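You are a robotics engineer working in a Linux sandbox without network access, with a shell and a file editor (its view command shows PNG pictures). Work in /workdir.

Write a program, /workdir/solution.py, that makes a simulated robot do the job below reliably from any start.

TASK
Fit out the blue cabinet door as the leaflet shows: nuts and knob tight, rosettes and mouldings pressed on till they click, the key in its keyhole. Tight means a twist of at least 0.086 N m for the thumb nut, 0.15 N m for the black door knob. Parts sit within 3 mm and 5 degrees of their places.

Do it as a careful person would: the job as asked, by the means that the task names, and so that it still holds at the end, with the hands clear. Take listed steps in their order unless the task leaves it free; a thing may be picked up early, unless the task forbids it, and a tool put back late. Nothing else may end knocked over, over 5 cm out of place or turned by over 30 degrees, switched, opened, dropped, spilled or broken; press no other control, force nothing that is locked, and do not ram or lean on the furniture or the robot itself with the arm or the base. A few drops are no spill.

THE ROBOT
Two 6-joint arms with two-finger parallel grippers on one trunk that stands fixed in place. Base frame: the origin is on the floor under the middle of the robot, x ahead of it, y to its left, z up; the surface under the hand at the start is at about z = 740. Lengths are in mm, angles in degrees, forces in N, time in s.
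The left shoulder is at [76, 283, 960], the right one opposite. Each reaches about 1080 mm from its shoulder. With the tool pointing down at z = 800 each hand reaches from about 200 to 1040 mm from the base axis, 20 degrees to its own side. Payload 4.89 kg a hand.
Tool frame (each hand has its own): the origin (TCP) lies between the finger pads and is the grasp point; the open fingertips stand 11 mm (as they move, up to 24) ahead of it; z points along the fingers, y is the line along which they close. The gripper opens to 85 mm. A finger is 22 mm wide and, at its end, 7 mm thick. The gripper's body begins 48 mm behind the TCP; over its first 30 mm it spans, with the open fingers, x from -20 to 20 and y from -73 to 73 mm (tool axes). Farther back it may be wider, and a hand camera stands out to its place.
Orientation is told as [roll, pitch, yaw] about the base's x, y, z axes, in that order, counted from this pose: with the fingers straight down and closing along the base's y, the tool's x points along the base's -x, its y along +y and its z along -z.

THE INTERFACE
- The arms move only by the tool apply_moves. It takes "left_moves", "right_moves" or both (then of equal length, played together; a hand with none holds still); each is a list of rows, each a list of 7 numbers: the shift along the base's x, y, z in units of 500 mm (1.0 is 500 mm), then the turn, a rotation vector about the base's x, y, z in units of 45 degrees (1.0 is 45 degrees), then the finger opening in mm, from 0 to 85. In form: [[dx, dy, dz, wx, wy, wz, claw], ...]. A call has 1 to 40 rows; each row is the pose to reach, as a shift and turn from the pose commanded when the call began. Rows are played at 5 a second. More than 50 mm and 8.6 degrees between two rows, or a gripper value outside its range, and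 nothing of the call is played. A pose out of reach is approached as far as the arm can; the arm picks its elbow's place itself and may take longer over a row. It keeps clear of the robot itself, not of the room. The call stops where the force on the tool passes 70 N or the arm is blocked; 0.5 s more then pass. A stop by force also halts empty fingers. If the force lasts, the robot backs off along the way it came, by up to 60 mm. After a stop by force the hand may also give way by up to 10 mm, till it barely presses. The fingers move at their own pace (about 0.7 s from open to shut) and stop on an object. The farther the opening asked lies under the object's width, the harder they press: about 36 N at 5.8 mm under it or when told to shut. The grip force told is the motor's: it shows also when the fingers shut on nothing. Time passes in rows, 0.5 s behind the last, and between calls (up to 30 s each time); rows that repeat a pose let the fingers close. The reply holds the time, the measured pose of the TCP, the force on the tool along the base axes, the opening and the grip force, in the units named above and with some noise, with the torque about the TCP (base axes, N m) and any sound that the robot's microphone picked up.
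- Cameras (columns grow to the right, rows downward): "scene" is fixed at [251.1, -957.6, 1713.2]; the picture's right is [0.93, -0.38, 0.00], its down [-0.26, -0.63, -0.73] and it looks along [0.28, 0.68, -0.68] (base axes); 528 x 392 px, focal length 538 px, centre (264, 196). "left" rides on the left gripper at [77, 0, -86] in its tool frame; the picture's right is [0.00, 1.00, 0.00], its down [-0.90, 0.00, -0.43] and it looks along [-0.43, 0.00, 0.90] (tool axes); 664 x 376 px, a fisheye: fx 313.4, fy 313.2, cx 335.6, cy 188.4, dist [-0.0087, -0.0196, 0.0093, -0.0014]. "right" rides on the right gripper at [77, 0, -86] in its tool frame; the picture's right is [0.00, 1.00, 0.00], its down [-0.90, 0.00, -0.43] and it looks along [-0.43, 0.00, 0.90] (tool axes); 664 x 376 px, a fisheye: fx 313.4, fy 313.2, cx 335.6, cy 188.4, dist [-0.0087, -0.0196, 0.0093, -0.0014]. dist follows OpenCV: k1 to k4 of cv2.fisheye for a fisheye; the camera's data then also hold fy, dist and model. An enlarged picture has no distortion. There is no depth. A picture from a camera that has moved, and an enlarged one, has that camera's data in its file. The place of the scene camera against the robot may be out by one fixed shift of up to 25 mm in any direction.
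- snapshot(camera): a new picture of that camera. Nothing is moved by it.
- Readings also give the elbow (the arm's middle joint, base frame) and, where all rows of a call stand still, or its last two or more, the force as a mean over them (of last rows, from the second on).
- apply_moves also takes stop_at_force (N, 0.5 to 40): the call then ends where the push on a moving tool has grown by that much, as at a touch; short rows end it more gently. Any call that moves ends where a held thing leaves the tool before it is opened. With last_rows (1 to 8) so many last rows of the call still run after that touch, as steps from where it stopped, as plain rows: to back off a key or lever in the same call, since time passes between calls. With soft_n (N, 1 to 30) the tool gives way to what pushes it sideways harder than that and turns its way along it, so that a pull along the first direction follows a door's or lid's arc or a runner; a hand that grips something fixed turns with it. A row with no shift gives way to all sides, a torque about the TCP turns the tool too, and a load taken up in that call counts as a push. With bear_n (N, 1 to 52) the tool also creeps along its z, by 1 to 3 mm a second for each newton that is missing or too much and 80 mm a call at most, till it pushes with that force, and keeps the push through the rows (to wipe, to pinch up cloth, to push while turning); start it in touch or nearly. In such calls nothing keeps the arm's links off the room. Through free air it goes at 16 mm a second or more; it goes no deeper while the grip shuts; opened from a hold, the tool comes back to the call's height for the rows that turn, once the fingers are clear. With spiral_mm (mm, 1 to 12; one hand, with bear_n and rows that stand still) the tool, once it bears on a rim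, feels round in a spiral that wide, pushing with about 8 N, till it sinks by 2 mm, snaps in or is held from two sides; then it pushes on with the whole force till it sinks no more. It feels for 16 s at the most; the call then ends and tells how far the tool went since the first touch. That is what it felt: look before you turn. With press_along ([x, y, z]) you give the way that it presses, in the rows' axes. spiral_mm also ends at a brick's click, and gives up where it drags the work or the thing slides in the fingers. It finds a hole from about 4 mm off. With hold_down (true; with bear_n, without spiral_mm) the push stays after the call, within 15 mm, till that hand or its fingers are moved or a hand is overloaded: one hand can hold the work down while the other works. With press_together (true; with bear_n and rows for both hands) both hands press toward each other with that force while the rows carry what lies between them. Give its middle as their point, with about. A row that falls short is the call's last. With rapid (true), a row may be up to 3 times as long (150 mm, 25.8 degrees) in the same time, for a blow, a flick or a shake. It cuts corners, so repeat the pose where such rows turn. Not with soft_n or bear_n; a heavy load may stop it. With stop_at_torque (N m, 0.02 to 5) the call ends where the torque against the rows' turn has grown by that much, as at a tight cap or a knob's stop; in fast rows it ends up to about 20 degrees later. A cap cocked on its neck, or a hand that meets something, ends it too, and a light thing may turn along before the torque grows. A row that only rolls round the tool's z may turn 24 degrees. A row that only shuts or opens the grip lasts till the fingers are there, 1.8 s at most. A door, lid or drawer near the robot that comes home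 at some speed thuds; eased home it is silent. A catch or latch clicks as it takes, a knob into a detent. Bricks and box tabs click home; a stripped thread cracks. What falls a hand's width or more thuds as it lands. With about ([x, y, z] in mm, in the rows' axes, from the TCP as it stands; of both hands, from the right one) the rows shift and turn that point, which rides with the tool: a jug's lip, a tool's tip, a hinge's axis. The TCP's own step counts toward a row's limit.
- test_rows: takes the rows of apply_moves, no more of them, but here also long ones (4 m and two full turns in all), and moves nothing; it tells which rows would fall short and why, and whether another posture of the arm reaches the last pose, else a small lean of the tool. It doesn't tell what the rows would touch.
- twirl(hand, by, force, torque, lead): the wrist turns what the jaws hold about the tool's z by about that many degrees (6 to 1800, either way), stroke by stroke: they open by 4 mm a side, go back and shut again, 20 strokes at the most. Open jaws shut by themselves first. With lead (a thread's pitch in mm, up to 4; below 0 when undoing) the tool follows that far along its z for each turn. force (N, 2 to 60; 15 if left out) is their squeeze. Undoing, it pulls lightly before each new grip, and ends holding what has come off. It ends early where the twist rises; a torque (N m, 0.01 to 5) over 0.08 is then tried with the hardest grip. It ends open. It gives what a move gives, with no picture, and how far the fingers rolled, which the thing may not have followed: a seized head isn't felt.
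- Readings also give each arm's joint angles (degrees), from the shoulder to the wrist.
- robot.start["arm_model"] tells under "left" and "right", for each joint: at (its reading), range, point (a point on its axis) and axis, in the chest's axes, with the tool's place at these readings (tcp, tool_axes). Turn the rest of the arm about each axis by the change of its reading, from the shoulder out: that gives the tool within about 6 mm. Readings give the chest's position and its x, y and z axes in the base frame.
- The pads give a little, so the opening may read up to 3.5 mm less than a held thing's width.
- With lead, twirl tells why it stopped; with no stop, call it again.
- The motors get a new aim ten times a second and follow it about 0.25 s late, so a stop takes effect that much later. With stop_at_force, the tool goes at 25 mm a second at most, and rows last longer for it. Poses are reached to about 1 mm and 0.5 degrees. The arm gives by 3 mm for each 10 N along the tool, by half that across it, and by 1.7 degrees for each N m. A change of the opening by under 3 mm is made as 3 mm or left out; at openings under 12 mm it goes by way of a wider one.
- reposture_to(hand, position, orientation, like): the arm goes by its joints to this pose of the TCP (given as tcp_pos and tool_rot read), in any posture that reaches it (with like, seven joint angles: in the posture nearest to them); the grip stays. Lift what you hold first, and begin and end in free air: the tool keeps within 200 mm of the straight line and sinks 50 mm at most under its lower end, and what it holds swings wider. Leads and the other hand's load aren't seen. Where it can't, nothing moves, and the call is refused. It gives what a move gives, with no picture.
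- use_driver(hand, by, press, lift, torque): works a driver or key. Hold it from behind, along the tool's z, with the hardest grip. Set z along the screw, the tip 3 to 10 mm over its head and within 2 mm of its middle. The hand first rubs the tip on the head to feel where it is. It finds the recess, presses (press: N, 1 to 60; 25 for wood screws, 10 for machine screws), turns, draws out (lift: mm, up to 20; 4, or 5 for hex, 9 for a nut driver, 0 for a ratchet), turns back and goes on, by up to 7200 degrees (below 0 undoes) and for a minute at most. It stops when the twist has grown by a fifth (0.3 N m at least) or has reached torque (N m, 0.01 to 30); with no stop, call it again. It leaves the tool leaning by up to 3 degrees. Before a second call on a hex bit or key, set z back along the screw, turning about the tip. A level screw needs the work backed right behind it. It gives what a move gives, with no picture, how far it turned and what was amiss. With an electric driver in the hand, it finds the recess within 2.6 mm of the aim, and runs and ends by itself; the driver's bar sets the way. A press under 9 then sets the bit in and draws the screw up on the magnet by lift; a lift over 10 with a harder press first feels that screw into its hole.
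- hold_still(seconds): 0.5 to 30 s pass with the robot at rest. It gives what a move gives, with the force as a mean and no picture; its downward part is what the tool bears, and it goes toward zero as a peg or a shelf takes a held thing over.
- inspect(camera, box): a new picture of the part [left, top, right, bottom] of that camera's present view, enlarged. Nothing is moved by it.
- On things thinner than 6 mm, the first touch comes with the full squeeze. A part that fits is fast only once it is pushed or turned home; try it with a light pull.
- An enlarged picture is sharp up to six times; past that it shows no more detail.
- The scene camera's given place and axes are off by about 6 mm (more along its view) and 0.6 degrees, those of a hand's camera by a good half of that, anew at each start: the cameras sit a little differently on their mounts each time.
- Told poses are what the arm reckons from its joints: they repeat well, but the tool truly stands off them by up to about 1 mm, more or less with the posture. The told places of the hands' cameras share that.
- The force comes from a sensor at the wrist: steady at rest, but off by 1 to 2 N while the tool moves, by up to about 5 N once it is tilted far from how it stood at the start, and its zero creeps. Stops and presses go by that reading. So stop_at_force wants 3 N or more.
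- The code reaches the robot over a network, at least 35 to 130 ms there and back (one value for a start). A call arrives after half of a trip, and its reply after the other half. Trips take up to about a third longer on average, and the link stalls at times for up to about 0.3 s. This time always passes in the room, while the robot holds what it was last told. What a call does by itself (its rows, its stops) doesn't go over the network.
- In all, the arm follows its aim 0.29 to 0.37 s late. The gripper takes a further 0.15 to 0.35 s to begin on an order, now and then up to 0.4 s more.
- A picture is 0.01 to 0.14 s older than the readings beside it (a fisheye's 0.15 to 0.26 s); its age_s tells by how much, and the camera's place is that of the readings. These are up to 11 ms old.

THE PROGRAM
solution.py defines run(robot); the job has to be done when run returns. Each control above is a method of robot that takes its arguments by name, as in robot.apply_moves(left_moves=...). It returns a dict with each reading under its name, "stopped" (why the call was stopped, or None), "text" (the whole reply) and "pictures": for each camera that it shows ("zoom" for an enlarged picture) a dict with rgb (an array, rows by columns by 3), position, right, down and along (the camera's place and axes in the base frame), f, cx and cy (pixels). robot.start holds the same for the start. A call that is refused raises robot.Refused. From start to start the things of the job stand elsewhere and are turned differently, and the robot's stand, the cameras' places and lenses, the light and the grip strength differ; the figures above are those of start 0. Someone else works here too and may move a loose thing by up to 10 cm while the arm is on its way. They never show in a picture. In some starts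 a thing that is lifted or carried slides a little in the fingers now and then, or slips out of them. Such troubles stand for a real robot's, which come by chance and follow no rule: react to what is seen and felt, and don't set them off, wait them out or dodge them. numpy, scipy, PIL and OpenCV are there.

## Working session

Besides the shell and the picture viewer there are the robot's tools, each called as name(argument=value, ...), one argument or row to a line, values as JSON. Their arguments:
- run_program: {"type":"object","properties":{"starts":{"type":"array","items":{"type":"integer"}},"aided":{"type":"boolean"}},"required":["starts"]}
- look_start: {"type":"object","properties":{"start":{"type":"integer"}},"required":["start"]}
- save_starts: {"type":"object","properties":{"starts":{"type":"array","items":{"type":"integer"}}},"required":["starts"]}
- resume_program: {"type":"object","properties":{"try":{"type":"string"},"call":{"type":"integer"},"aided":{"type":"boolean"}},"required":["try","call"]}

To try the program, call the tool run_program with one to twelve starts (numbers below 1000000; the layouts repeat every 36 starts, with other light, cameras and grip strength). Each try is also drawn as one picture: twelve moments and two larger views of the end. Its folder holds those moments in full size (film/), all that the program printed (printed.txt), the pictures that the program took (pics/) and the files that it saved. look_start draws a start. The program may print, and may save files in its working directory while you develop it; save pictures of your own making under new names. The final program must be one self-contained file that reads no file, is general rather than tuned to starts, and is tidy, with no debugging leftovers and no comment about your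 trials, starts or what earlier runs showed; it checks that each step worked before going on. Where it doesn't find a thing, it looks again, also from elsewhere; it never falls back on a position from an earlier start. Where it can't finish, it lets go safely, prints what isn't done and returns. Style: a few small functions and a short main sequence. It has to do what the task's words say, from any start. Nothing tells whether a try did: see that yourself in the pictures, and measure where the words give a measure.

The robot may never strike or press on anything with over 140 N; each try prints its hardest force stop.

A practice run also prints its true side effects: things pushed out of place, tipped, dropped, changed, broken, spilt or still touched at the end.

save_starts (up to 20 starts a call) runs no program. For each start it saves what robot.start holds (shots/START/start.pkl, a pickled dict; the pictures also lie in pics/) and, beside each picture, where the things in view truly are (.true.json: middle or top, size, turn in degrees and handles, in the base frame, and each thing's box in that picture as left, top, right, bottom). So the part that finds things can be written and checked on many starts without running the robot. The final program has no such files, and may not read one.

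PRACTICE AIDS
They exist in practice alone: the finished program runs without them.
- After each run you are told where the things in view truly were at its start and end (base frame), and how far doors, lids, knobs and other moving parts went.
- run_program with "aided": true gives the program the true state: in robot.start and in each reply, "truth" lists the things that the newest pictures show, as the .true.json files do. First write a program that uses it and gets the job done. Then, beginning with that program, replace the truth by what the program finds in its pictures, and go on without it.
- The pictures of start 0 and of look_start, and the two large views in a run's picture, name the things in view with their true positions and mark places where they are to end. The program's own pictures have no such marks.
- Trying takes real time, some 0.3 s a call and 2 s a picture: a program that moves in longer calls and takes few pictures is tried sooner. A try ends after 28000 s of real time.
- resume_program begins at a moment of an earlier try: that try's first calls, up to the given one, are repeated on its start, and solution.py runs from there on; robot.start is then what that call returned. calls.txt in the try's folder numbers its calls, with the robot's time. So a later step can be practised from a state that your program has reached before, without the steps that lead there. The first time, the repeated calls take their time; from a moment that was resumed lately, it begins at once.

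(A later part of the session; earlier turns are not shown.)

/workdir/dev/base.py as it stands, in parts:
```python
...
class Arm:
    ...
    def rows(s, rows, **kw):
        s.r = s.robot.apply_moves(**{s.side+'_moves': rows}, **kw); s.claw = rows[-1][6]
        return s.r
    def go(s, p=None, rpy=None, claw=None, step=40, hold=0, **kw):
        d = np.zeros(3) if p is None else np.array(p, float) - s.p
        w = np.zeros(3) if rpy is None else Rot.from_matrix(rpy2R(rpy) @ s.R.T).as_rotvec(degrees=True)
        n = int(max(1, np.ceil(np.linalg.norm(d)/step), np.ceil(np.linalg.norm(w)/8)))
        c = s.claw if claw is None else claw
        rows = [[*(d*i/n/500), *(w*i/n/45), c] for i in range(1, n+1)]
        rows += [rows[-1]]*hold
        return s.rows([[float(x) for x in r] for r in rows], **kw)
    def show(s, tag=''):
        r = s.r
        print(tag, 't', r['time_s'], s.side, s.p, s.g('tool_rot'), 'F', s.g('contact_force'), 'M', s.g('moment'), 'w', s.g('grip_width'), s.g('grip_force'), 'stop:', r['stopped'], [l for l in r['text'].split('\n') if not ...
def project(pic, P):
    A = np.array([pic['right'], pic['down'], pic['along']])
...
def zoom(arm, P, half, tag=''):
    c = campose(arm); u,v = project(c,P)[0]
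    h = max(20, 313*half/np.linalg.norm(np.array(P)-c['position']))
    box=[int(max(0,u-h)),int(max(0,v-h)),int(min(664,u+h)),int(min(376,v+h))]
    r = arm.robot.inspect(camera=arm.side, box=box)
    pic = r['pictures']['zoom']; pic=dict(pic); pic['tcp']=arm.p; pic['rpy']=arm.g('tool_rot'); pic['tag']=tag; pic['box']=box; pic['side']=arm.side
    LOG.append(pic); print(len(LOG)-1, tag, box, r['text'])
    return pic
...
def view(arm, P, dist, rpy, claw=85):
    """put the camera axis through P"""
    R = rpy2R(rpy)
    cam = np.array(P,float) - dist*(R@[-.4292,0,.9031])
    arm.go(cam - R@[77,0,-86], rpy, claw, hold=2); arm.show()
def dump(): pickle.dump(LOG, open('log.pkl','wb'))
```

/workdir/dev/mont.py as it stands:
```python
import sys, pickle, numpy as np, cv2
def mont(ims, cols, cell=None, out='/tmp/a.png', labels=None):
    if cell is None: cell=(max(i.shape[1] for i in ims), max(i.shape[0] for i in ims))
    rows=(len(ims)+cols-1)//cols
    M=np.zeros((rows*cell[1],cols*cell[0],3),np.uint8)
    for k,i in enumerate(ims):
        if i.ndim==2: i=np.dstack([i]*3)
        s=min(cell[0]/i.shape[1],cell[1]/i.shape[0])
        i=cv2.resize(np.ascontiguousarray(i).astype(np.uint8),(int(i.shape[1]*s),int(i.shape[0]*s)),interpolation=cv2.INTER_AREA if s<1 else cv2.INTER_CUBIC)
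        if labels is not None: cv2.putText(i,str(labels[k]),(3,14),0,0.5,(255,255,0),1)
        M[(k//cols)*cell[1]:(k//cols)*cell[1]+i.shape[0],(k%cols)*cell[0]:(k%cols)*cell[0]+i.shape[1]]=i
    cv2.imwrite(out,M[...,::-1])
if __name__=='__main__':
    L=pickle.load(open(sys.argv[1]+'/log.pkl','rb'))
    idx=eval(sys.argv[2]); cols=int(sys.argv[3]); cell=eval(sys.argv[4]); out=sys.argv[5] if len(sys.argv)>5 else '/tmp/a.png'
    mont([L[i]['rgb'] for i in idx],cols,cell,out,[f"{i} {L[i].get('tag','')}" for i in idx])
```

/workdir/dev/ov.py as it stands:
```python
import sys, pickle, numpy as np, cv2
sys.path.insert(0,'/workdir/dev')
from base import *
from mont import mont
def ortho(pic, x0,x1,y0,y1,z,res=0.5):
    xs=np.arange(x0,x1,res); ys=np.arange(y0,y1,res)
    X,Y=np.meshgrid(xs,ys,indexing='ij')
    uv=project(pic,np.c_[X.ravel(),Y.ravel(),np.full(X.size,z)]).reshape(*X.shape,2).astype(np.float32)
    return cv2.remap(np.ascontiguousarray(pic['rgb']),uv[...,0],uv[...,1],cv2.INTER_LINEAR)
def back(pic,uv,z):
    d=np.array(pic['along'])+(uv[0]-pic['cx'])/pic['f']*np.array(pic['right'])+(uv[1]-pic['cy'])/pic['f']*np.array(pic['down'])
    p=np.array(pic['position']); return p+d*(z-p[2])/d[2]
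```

View /tmp/a.png

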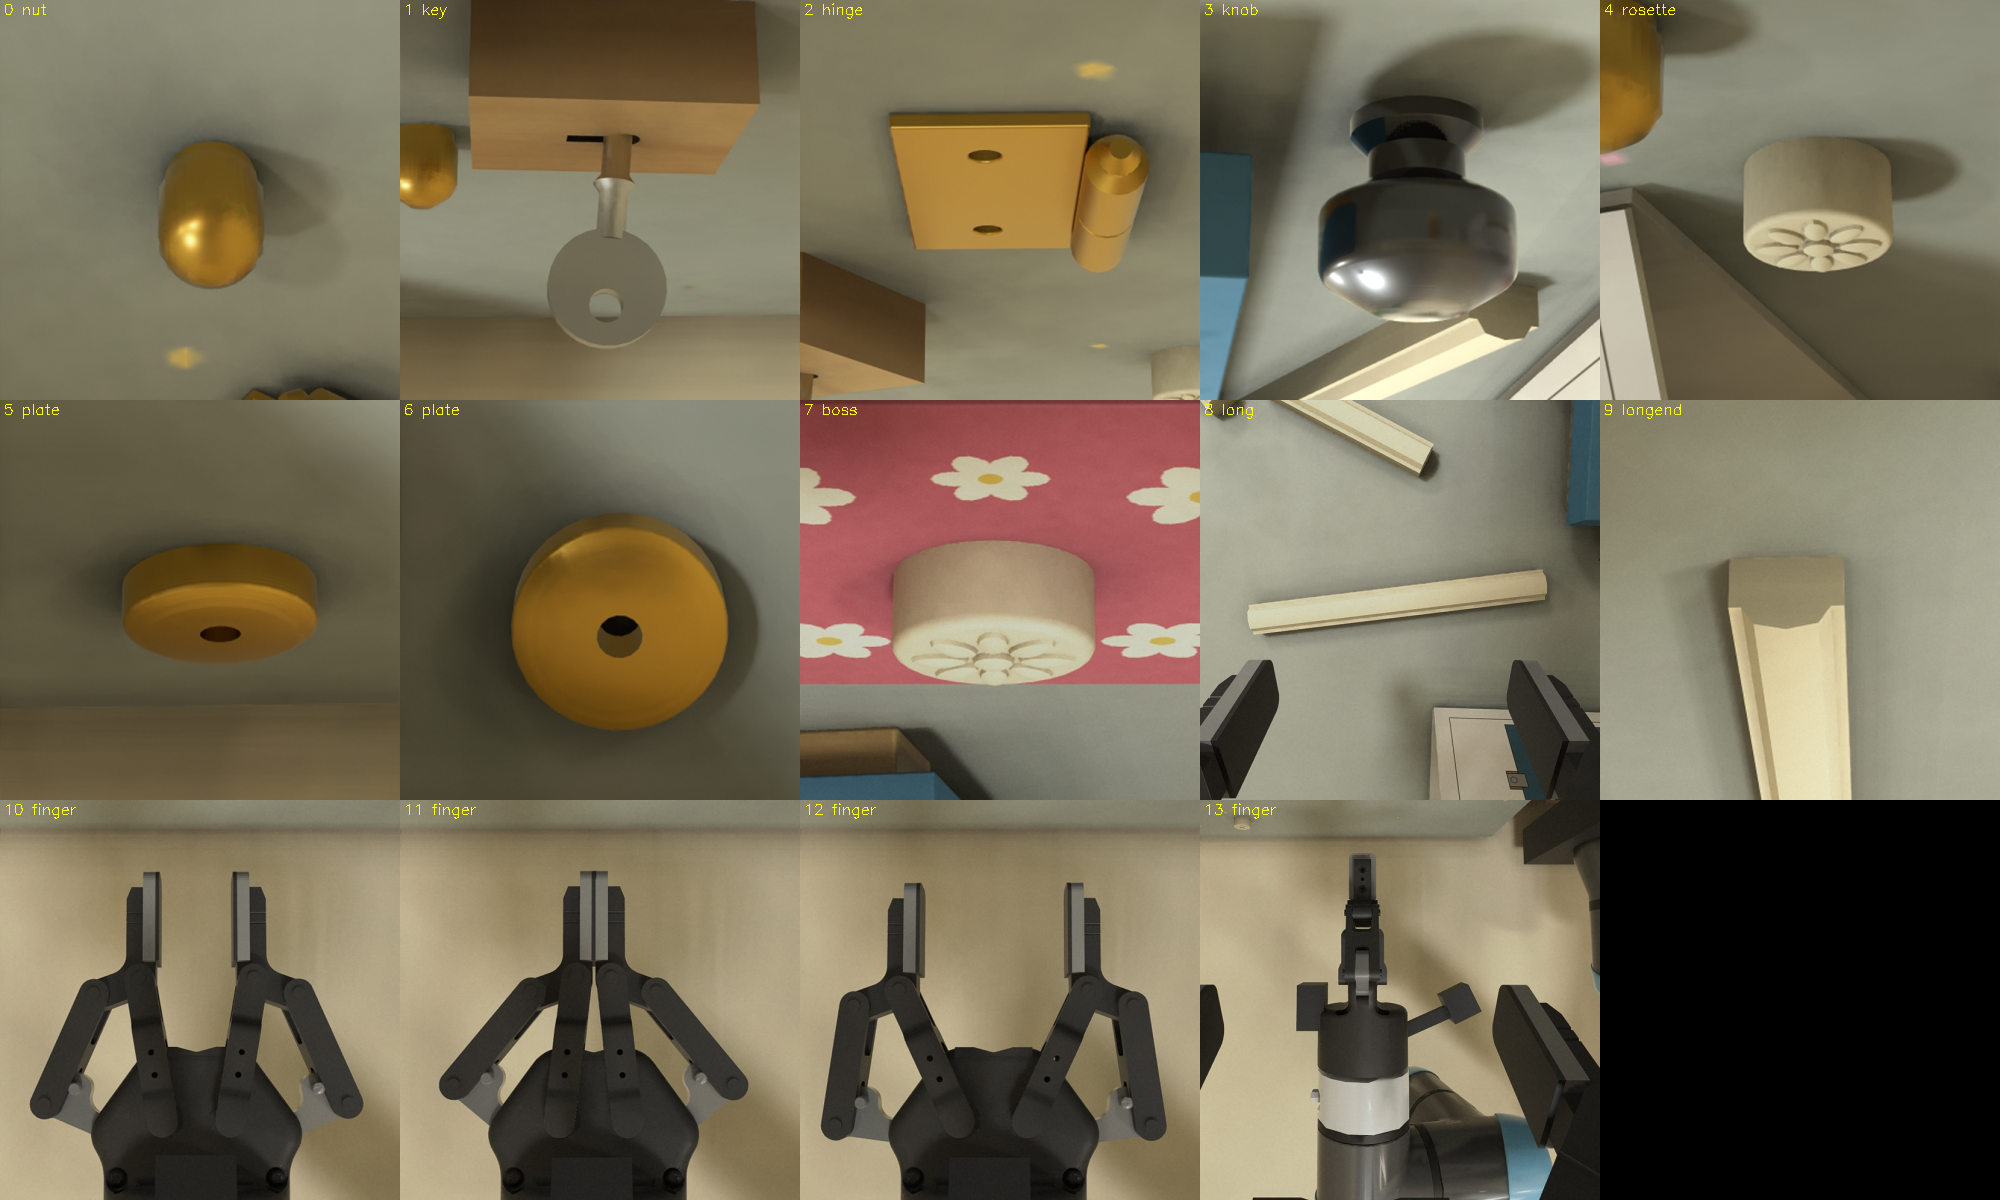

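```bash
cd /workdir; cut -c1-700 runs/005_start0/printed.txt | sed -n 11,15p; ls runs/005_start0/film; python - <<'EOF'
import sys; sys.path.insert(0,'dev')
from ov import *
import glob
fs=sorted(glob.glob('runs/005_start0/film/*.png'))
mont([cv2.imread(f)[...,::-1] for f in fs[2:6]],2,(792,588))
EOF
```

```text
 t 31.0 left [846.3 230.5 835.4] [  0.2 -40.2  -0.1] F [0.1 0.3 0.6] M [-0.02  0.03 -0.01] w 85.2 0.1 stop: None ["left joints allow a turn about the tool's z of: [180.0, -170.0]"]
5 plate [304, 157, 364, 218] 7.90 times; it has an f, cx and cy of its own
 t 35.6 left [964.1 229.6 886.4] [-1.  -3.2 -0.5] F [ 0.2  0.5 -0.1] M [-0.06  0.04 -0.01] w 85.2 0.0 stop: stopped in row 4 (left hand): the force on the tool passed its limit at 70 N (the readings are from after the stop); the commanded pose is now the measured one ['left hand out of reach, approached as far as the arm can: row 3 (row 3: joint 3 at its end (1 is at the shoulder); short by 12.0 mm and 1.0 degrees)', "left joints allow a turn about the tool's z of: [170.0, -170.0]", 'stops so far: 1, the hardest at 70 N', 'stopped in row 4 (left hand): the force on the tool passed its limit at 70 N (the readings are from after the stop); the commanded pose is now the measured one']
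6 plate [306, 113, 372, 178] 7.90 times; it has an f, cx and cy of its own
 t 41.9 right [ 454.8 -395.5  822.7] [  0.  -44.8  79.9] F [ 0.5 -0.4 -0.6] M [0.09 0.04 0.06] w 85.2 0.0 stop: None ["right joints allow a turn about the tool's z of: [300.0, -40.0]", 'stops so far: 1, the hardest at 70 N']
00_0s.png
01_12s.png
02_25s.png
03_37s.png
04_48s.png
05_61s.png
06_69s.png
07_81s.png
08_92s.png
09_103s.png
10_116s.png
11_124s.png
```

View /tmp/a.png

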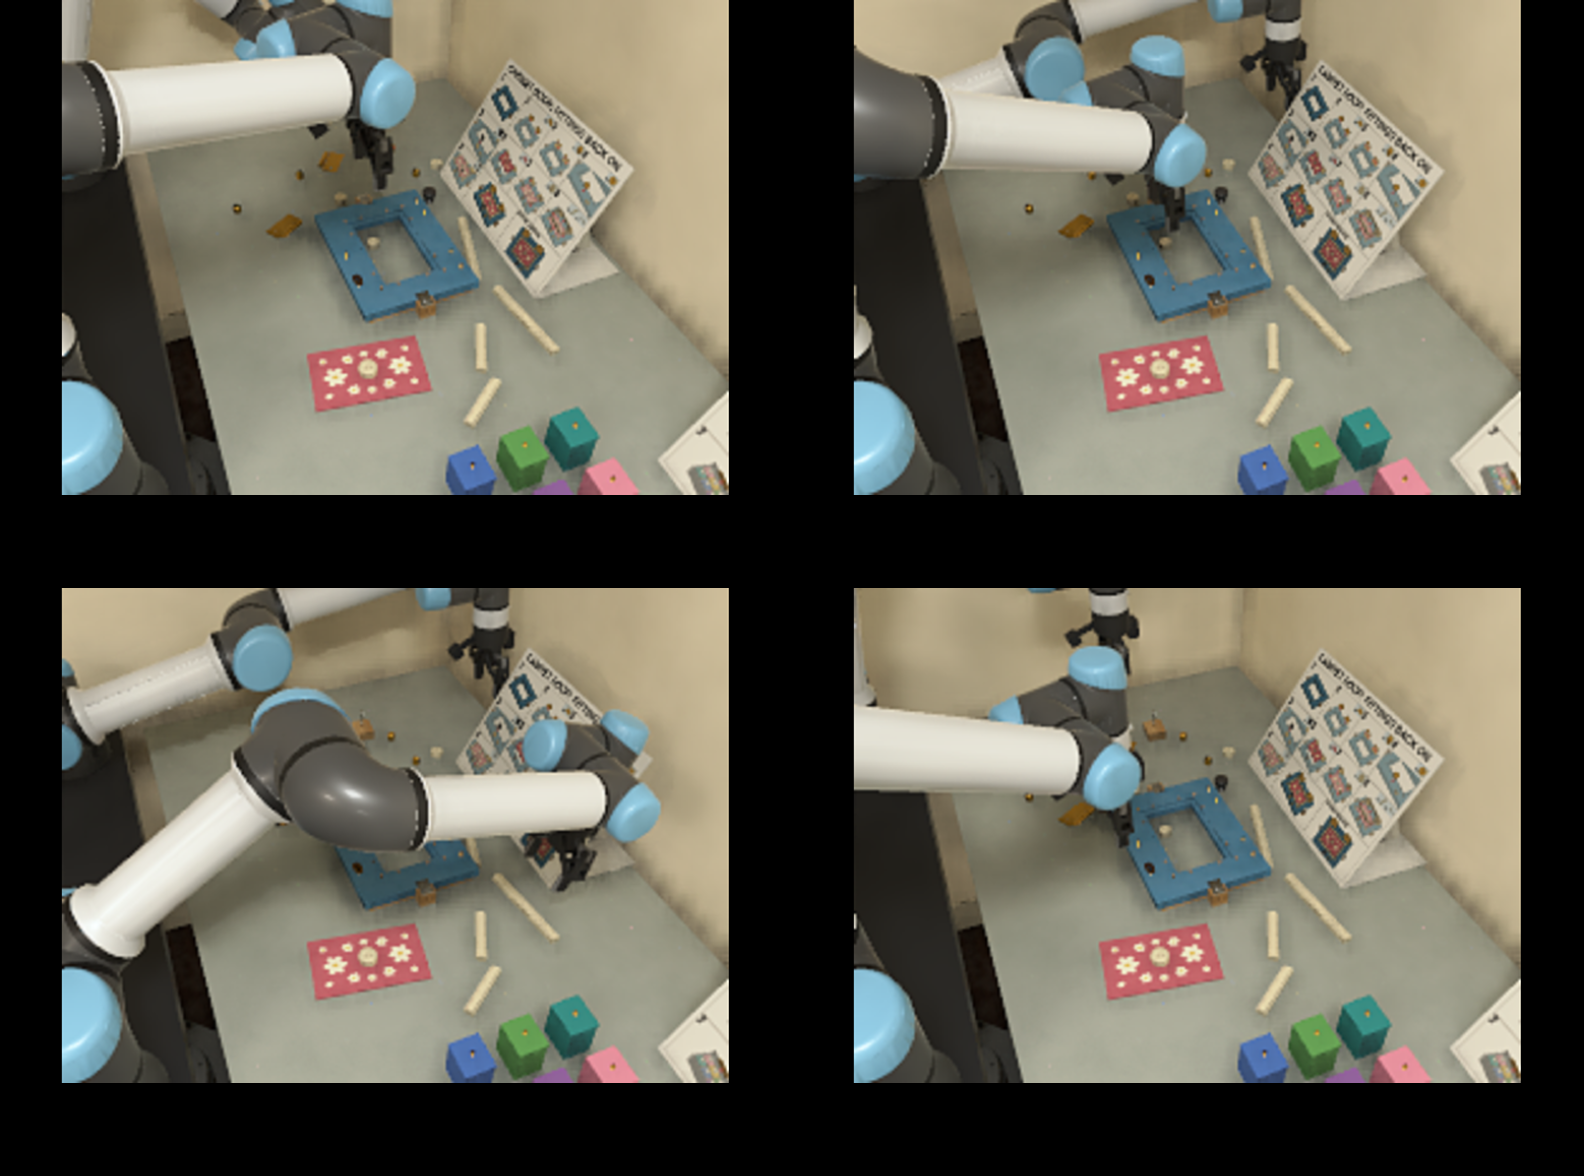

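```bash
cd /workdir; python - <<'EOF'
import sys,json,glob; sys.path.insert(0,'dev')
from ov import *
ims=[]; allt={}
for s in range(20):
    st=pickle.load(open(f'shots/{s}/start.pkl','rb'))
    th={}
    for f in glob.glob(f'shots/{s}/pics/*.true.json'):
        for t in json.load(open(f))['things']: th[(t['name'],tuple(t['centre']))]=t
    allt[s]=list(th.values())
    a=ortho(st['pictures']['right'],200,1150,-750,100,742,2.5); b=ortho(st['pictures']['left'],200,1150,100,750,742,2.5)
    im=np.ascontiguousarray(np.hstack([a,b])[::-1,::-1])
    for t in th.values():
        x,y,_=t['centre']; cv2.circle(im,(int((750-y)/2.5),int((1150-x)/2.5)),2,(255,0,255),-1)
    ims.append(im)
pickle.dump(allt,open('dev/truth.pkl','wb'))
mont(ims[:12],3,labels=range(12),out='/tmp/a.png')
import collections
d=collections.defaultdict(list)
for s in allt:
    for t in allt[s]: d[t['name']].append(t['centre'])
for k,v in d.items():
    v=np.array(v); print(k,len(v),v.min(0),v.max(0))
print([(t['tilt'],t['yaw'],t['foot_top_z']) for s in allt for t in allt[s] if t['name']=='cabinet key'])
print([(s,t) for s in allt for t in allt[s] if t['name']!='cabinet key' and t['tilt']])
for s in allt:
    print(s,[(t['name'][-6:],t['centre'][:2]) for t in allt[s] if t['centre'][0]>820 or t['centre'][0]<370 or abs(t['centre'][1])>470])
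EOF
```

```text
brass hinge 40 [ 379. -103.  746.] [958. 537. 746.]
knob backplate 20 [408. -96. 744.] [968. 446. 744.]
stencilled panel 20 [ 380. -385.  749.] [648. -83. 749.]
cabinet key 20 [642. 224. 777.] [907. 430. 777.]
thumb nut 80 [ 364. -111.  750.] [1056.  533.  750.]
black door knob 20 [436. -77. 756.] [1023.  504.  756.]
carved rosette 79 [ 398. -176.  748.] [1008.  525.  748.]
long moulding 40 [ 397. -443.  746.] [1033.   44.  746.]
short moulding 1 [ 906. -129.  746.] [ 906. -129.  746.]
[(5, -96.0, [747.0, 807.0]), (5, -64.0, [747.0, 807.0]), (5, -66.0, [747.0, 807.0]), (5, -106.0, [747.0, 807.0]), (5, -95.0, [747.0, 807.0]), (5, -65.0, [747.0, 807.0]), (5, -109.0, [747.0, 807.0]), (5, -80.0, [747.0, 807.0]), (5, -119.0, [747.0, 807.0]), (5, -79.0, [747.0, 807.0]), (5, -82.0, [747.0, 807.0]), (5, -68.0, [747.0, 807.0]), (5, -74.0, [747.0, 807.0]), (5, -94.0, [747.0, 807.0]), (5, -99.0, [747.0, 807.0]), (5, -114.0, [747.0, 807.0]), (5, -113.0, [747.0, 807.0]), (5, -95.0, [747.0, 807.0]), (5, -85.0, [747.0, 807.0]), (5, -123.0, [747.0, 807.0])]
[]
0 [('kplate', [968.0, 230.0]), ('mb nut', [364.0, 219.0]), ('osette', [651.0, 481.0]), ('osette', [830.0, 204.0])]
1 [(' hinge', [951.0, 257.0]), ('kplate', [875.0, 108.0]), ('et key', [826.0, 308.0]), ('osette', [923.0, 412.0])]
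2 []
3 [('kplate', [948.0, 319.0]), ('et key', [876.0, 323.0]), ('mb nut', [910.0, 2.0]), ('r knob', [880.0, 207.0]), ('osette', [843.0, 467.0]), ('ulding', [918.0, -443.0])]
4 [(' hinge', [730.0, 474.0]), ('mb nut', [633.0, 484.0]), ('r knob', [1023.0, 304.0]), ('osette', [1008.0, 216.0]), ('osette', [836.0, 150.0])]
5 [('et key', [844.0, 280.0]), ('osette', [979.0, 356.0]), ('osette', [895.0, 383.0]), ('ulding', [1033.0, -366.0])]
6 [(' hinge', [835.0, 456.0]), ('mb nut', [594.0, 533.0]), ('osette', [398.0, 489.0]), ('ulding', [887.0, -308.0])]
7 [(' hinge', [641.0, 502.0])]
8 [(' hinge', [958.0, 337.0]), ('mb nut', [1056.0, 310.0]), ('osette', [935.0, 185.0]), ('osette', [859.0, 284.0]), ('ulding', [914.0, 44.0])]
9 [('et key', [831.0, 286.0]), ('mb nut', [906.0, 347.0]), ('r knob', [857.0, 456.0]), ('ulding', [835.0, -317.0])]
10 [(' hinge', [762.0, 480.0]), ('mb nut', [529.0, 472.0]), ('osette', [923.0, 359.0])]
11 [(' hinge', [922.0, 309.0])]
12 [(' hinge', [884.0, 379.0]), ('osette', [645.0, 525.0]), ('ulding', [923.0, -260.0])]
13 [('mb nut', [903.0, 455.0]), ('r knob', [866.0, -48.0]), ('osette', [857.0, 21.0]), ('osette', [839.0, 198.0]), ('osette', [936.0, 393.0]), ('ulding', [924.0, -389.0])]
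14 [(' hinge', [940.0, 353.0])]
15 [('et key', [907.0, 328.0]), ('mb nut', [999.0, 409.0]), ('osette', [965.0, 140.0]), ('osette', [977.0, 238.0]), ('osette', [840.0, 435.0]), ('ulding', [835.0, -338.0])]
16 [(' hinge', [713.0, 537.0]), ('kplate', [943.0, 305.0]), ('mb nut', [982.0, 480.0]), ('r knob', [856.0, 229.0]), ('osette', [821.0, 294.0]), ('osette', [962.0, 417.0]), ('ulding', [892.0, -300.0]), ('ulding', [906.0, -129.0])]
17 [(' hinge', [886.0, 413.0]), ('r knob', [666.0, 504.0])]
18 [(' hinge', [889.0, 231.0]), (' hinge', [803.0, 474.0]), ('mb nut', [846.0, 370.0]), ('osette', [957.0, 241.0])]
19 [('kplate', [852.0, -86.0]), ('mb nut', [896.0, 308.0]), ('mb nut', [618.0, 474.0]), ('osette', [833.0, 190.0]), ('osette', [859.0, 68.0])]
```

View /tmp/a.png

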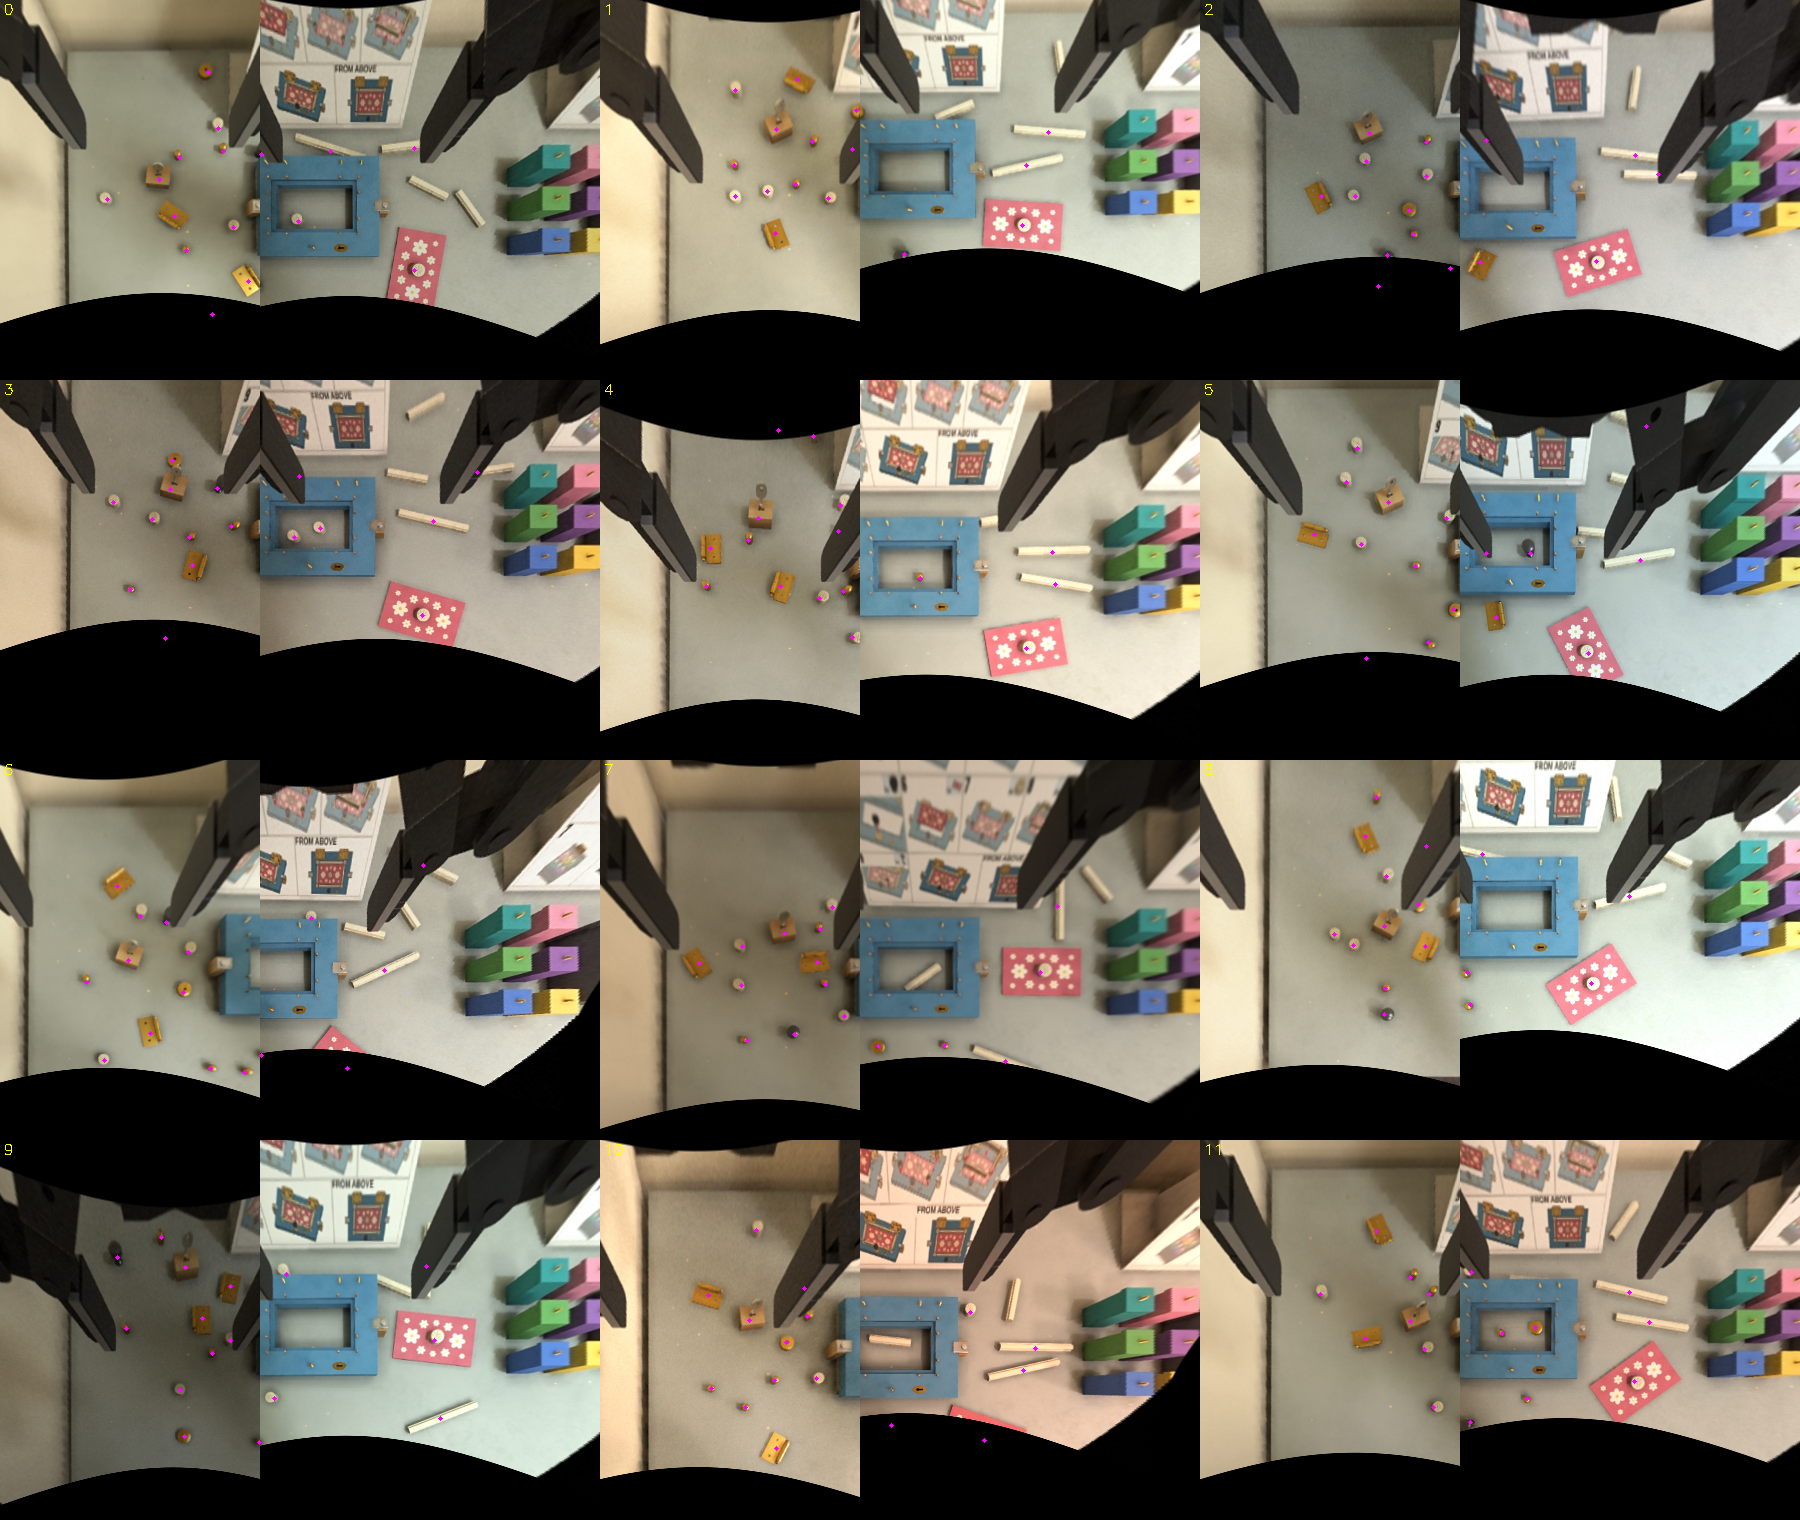

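```bash
cd /workdir; python - <<'EOF'
s=open('dev/base.py').read()
s=s.replace('''[l for l in r['text'].split('\\n') if not l.startswith(('left_','right_','chest','time_s'))])''','''[l for l in r['text'].split('\\n') if not l.startswith(('left_','right_','chest','time_s','left joints','right joints','stopped in','stops so'))])''')
s=s.replace("'stop:', r['stopped'],","'stop:', (r['stopped'] or '')[:110],")
s+='''
def tip(w): return np.sqrt(57.15**2-(w/2-5.5)**2)-33
def fine(A,p,yaw,claw=None):
    A.go(p,[0,0,yaw],claw,hold=3); A.go(p,[0,0,yaw],claw,hold=1)
def rz(a): return Rot.from_euler('z',a,degrees=True).as_matrix()
'''
open('dev/base.py','w').write(s)
EOF
cat > dev/e4.py <<'EOF'
D=np.array([620,-40,772.])
def held(A,tag,h=35): zoom(A,A.p+A.R@[0,0,20],h,tag)
def run(robot):
    R = Arm(robot,'right'); L = Arm(robot,'left')
    R.go([500,-400,1050],[0,0,0])
    # hinge
    c=np.array([608,315,740])+rz(56)@[0,17,0]
    fine(L,c+[0,0,90],56,30); fine(L,c+[0,0,4+tip(12)],56,30); L.show('down')
    L.go(claw=0,hold=3); L.show('grip'); held(L,'hinge gripped',50)
    L.go(c+[0,0,110]); L.show('up')
    t=D+[97+25,85,0]
    L.go(t+[0,0,80],[0,0,-90]); fine(L,t+[0,0,4+tip(12)+16],-90); held(L,'hinge over',50)
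    L.go(t+[0,0,2+tip(12)],step=2,stop_at_force=4); L.show('lowered'); held(L,'hinge on',50)
    L.rows([[0,0,0,0,0,0,0]]*5,bear_n=6,spiral_mm=3); L.show('spiral'); held(L,'hinge on',50)
    L.go(claw=26,hold=3); L.go(L.p+[0,0,60]); L.show()
    view(L,D+[97,85,0],200,[0,20,0]); zoom(L,D+[97,85,0],50,'hinge set')
    # nut
    c=np.array([523,284,740])
    L.go(c+[0,0,130],[0,0,0],34); fine(L,c+[0,0,9+tip(18)],0,34); L.go(claw=0,hold=3); L.show('grip'); held(L,'nut gripped')
    L.go(c+[0,0,130]); t=D+[97,107,0]; L.go(t+[0,0,80]); fine(L,t+[0,0,16+9+tip(18)],0); held(L,'nut over')
    L.go(t+[0,0,3+9+tip(18)],step=2,stop_at_force=4); L.show('lowered'); held(L,'nut on')
    L.rows([[0,0,0,0,0,0,0]]*5,bear_n=5,spiral_mm=3); L.show('spiral'); held(L,'nut on')
    for i in range(4):
        t0=time.time()
        L.r=robot.twirl(hand='left',by=1800,force=15,torque=0.11,lead=0.8); L.show('twirl'); print(time.time()-t0); held(L,'twirl')
        if L.r['stopped'] or 'twist' in L.r['text']: print(L.r['text']); break
    L.go(L.p+[0,0,60],claw=30); dump()
EOF
cat dev/base.py dev/e4.py > solution.py
```

```text
(no output)
```

run_program(
  starts=[0],
)

```text
start 0: the program ran to its end; ended at 208 s after 41 calls; force stops 0; side effects: none; picture: runs/006_start0/film.png
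truly, at the start (base frame, mm): brass hinge middle [608.0, 315.0, 746.0], turned 56.0 degrees; brass hinge middle [446.0, 130.0, 746.0], turned -147.0 degrees; knob backplate middle [968.0, 230.0, 744.0], turned 52.0 degrees; stencilled panel middle [474.0, -287.0, 749.0], turned 170.0 degrees; cabinet key middle [701.0, 352.0, 777.0], turned -96.0 degrees; thumb nut middle [772.0, 191.0, 750.0], turned 151.0 degrees; thumb nut middle [756.0, 302.0, 750.0], turned -44.0 degrees; thumb nut middle [523.0, 284.0, 750.0], turned -169.0 degrees; thumb nut middle [364.0, 219.0, 750.0], turned -56.0 degrees; black door knob middle [763.0, 97.0, 756.0], turned 164.0 degrees; carved rosette middle [597.0, 5.0, 748.0], turned -68.0 degrees; carved rosette middle [651.0, 481.0, 748.0], turned -147.0 degrees; carved rosette middle [581.0, 167.0, 748.0], turned -111.0 degrees; carved rosette middle [830.0, 204.0, 748.0], turned 30.0 degrees; long moulding middle [780.0, -287.0, 746.0], turned -83.0 degrees; long moulding middle [772.0, -76.0, 746.0], turned -108.0 degrees
truly, at the end (base frame, mm): brass hinge middle [723.0, 44.0, 778.0], turned -90.0 degrees; brass hinge middle [446.0, 130.0, 746.0], turned -147.0 degrees; knob backplate middle [968.0, 230.0, 744.0], turned 52.0 degrees; stencilled panel middle [474.0, -287.0, 749.0], turned 170.0 degrees; cabinet key middle [701.0, 352.0, 777.0], turned -96.0 degrees; thumb nut middle [772.0, 191.0, 750.0], turned 151.0 degrees; thumb nut middle [756.0, 302.0, 750.0], turned -44.0 degrees; thumb nut middle [717.0, 67.0, 785.0], turned -178.0 degrees; thumb nut middle [364.0, 219.0, 750.0], turned -56.0 degrees; black door knob middle [763.0, 97.0, 756.0], turned 164.0 degrees; carved rosette middle [597.0, 5.0, 748.0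], turned -68.0 degrees; carved rosette middle [651.0, 481.0, 748.0], turned -147.0 degrees; carved rosette middle [581.0, 167.0, 748.0], turned -111.0 degrees; carved rosette middle [830.0, 204.0, 748.0], turned 30.0 degrees; long moulding middle [780.0, -287.0, 746.0], turned -83.0 degrees; long moulding middle [772.0, -76.0, 746.0], turned -108.0 degrees
an f, cx and cy of its own
6 nut over [251, 162, 419, 329] 3.57 times; it has an f, cx and cy of its own
lowered t 44.5 left [717.4  66.8 813.5] [ 0.1 -0.1  0.1] F [-0.4  0.5  0.7] M [-0.07 -0.09  0.  ] w 17.7 35.7 stop: stopped in row 7 (left hand): the force on the tool changed by as much as was asked; the commanded pose now li []
7 nut on [251, 162, 419, 329] 3.57 times; it has an f, cx and cy of its own
spiral t 48.1 left [717.2  66.9 813.5] [-0.2 -0.5  0.1] F [ 0.7 -0.4 -0.4] M [-0.03 -0.06  0.01] w 17.7 35.8 stop: stopped in row 5 (left hand): it sank and bears again, or is held from two sides; the commanded pose is now th ['the left tool went since the first touch: [-0.2, 0.1, 0.0]']
8 nut on [251, 162, 419, 329] 3.57 times; it has an f, cx and cy of its own
twirl t 111.2 left [716.5  67.  812. ] [   0.4   -0.7 -170.1] F [ 0.5 -0.1 -0.5] M [ 0.02  0.07 -0.01] w 26.4 0.0 stop:  ['fingers rolled: 1070.0', 'strokes: 7']
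55.81606197357178
9 twirl [251, 162, 419, 329] 3.57 times; it has an f, cx and cy of its own
twirl t 172.8 left [716.1  66.8 810.2] [  -0.3   -0.8 -170.6] F [ 0.1  0.1 -0.9] M [-0.02  0.01  0.  ] w 26.4 0.0 stop:  ['fingers rolled: 900.0', 'strokes: 6']
58.852004289627075
10 twirl [251, 162, 419, 329] 3.57 times; it has an f, cx and cy of its own
twirl t 205.8 left [716.6  67.  810. ] [-0.4  0.9 -9.4] F [ 0.2  0.6 -0.3] M [-0.08  0.03  0.  ] w 26.4 0.1 stop: the twist at the wrist rose to the torque asked for ['fingers rolled: 181.0', 'strokes: 4', 'stopped: the twist at the wrist rose to the torque asked for']
31.667813062667847
11 twirl [251, 162, 419, 329] 3.57 times; it has an f, cx and cy of its own
time_s: 205.8
left_tcp_pos: [716.6, 67.0, 810.0]
left_tool_rot: [-0.4, 0.9, -9.4]
left_contact_force: [0.2, 0.6, -0.3]
left_mean force: [0.24, 0.37, -0.18]
left_moment: [-0.08, 0.03, 0.0]
left_grip_width: 26.4
left_grip_force: 0.1
left_joint angles: [17.7, 45.4, 0.0, 76.1, 120.6, 89.4, 8.3]
left_elbow: [346.1, 321.0, 1257.9]
right_tcp_pos: [500.0, -399.8, 1049.4]
right_tool_rot: [0.0, 0.0, 0.0]
right_contact_force: [-0.1, -0.1, -0.7]
right_mean force: [-0.08, -0.2, -0.64]
right_moment: [0.02, 0.0, -0.01]
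right_grip_width: 85.2
right_grip_force: 0.1
right_joint angles: [-15.1, -8.5, 0.0, 111.5, 103.1, 90.0, -15.1]
right_elbow: [1.0, -397.0, 1380.0]
chest position: [0.2, 0.1, 959.9]
chest axes: [[1.0, 0.0, 0.0], [0.0, 1.0, 0.0], [0.0, 0.0, 1.0]]
fingers rolled: 181.0
strokes: 4
stopped: the twist at the wrist rose to the torque asked for
```

```bash
cd /workdir; grep -v "times; it has" runs/006_start0/printed.txt | cut -c1-300 | head -12; python dev/mont.py runs/006_start0 "range(12)" 4 "(440,440)" /tmp/a.png
```

```text
down t 8.9 left [594.6 324.3 768.3] [ 0.2 -0.1 55.8] F [ 0.6 -0.9 -0.7] M [0.14 0.09 0.  ] w 30.4 0.1 stop:  []
grip t 11.0 left [594.6 324.3 768.3] [ 0.2 -0.1 56.3] F [ 0.3 -0.3 -0.5] M [0.06 0.06 0.01] w 12.1 36.0 stop:  []
up t 12.3 left [593.5 324.5 849.8] [ 0.2  0.  56.3] F [-0.9  0.2 -1.5] M [-0.02 -0.12 -0.01] w 11.5 36.3 stop:  []
lowered t 21.2 left [742.9  44.8 810.4] [  0.   -0.1 -90.1] F [-0.3 -0.5 -0.9] M [ 0.09 -0.05  0.  ] w 11.5 35.7 stop: stopped in row 6 (left hand): the force on the tool changed by as much as was asked; the commanded pose now li []
spiral t 22.5 left [742.9  45.3 807.2] [  0.   -0.1 -90.1] F [0.  0.7 1. ] M [ 0.03  0.01 -0.01] w 0.0 28.7 stop: stopped in row 4 (left hand): the held thing left the tool; the commanded pose is now the measured one []
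 t 25.5 left [742.5  45.3 867. ] [  0.   -0.1 -90.1] F [ 0.   0.  -1.1] M [ 0.01  0.01 -0.02] w 26.0 0.1 stop:  []
 t 28.9 left [741.5  44.9 864. ] [-0.2 19.9  0. ] F [-0.2 -0.1 -0.7] M [ 0.01  0.02 -0.01] w 85.2 0.1 stop:  []
grip t 36.2 left [523.3 283.8 773.5] [ 0.1  0.  -0.4] F [-0.2 -0.1  0. ] M [ 0.   -0.04  0.  ] w 17.7 35.9 stop:  []
lowered t 44.5 left [717.4  66.8 813.5] [ 0.1 -0.1  0.1] F [-0.4  0.5  0.7] M [-0.07 -0.09  0.  ] w 17.7 35.7 stop: stopped in row 7 (left hand): the force on the tool changed by as much as was asked; the commanded pose now li []
spiral t 48.1 left [717.2  66.9 813.5] [-0.2 -0.5  0.1] F [ 0.7 -0.4 -0.4] M [-0.03 -0.06  0.01] w 17.7 35.8 stop: stopped in row 5 (left hand): it sank and bears again, or is held from two sides; the commanded pose is now th ['the left tool went since the first touch: [-0.2, 0.1, 0.0]']
twirl t 111.2 left [716.5  67.  812. ] [   0.4   -0.7 -170.1] F [ 0.5 -0.1 -0.5] M [ 0.02  0.07 -0.01] w 26.4 0.0 stop:  ['fingers rolled: 1070.0', 'strokes: 7']
55.81606197357178
```

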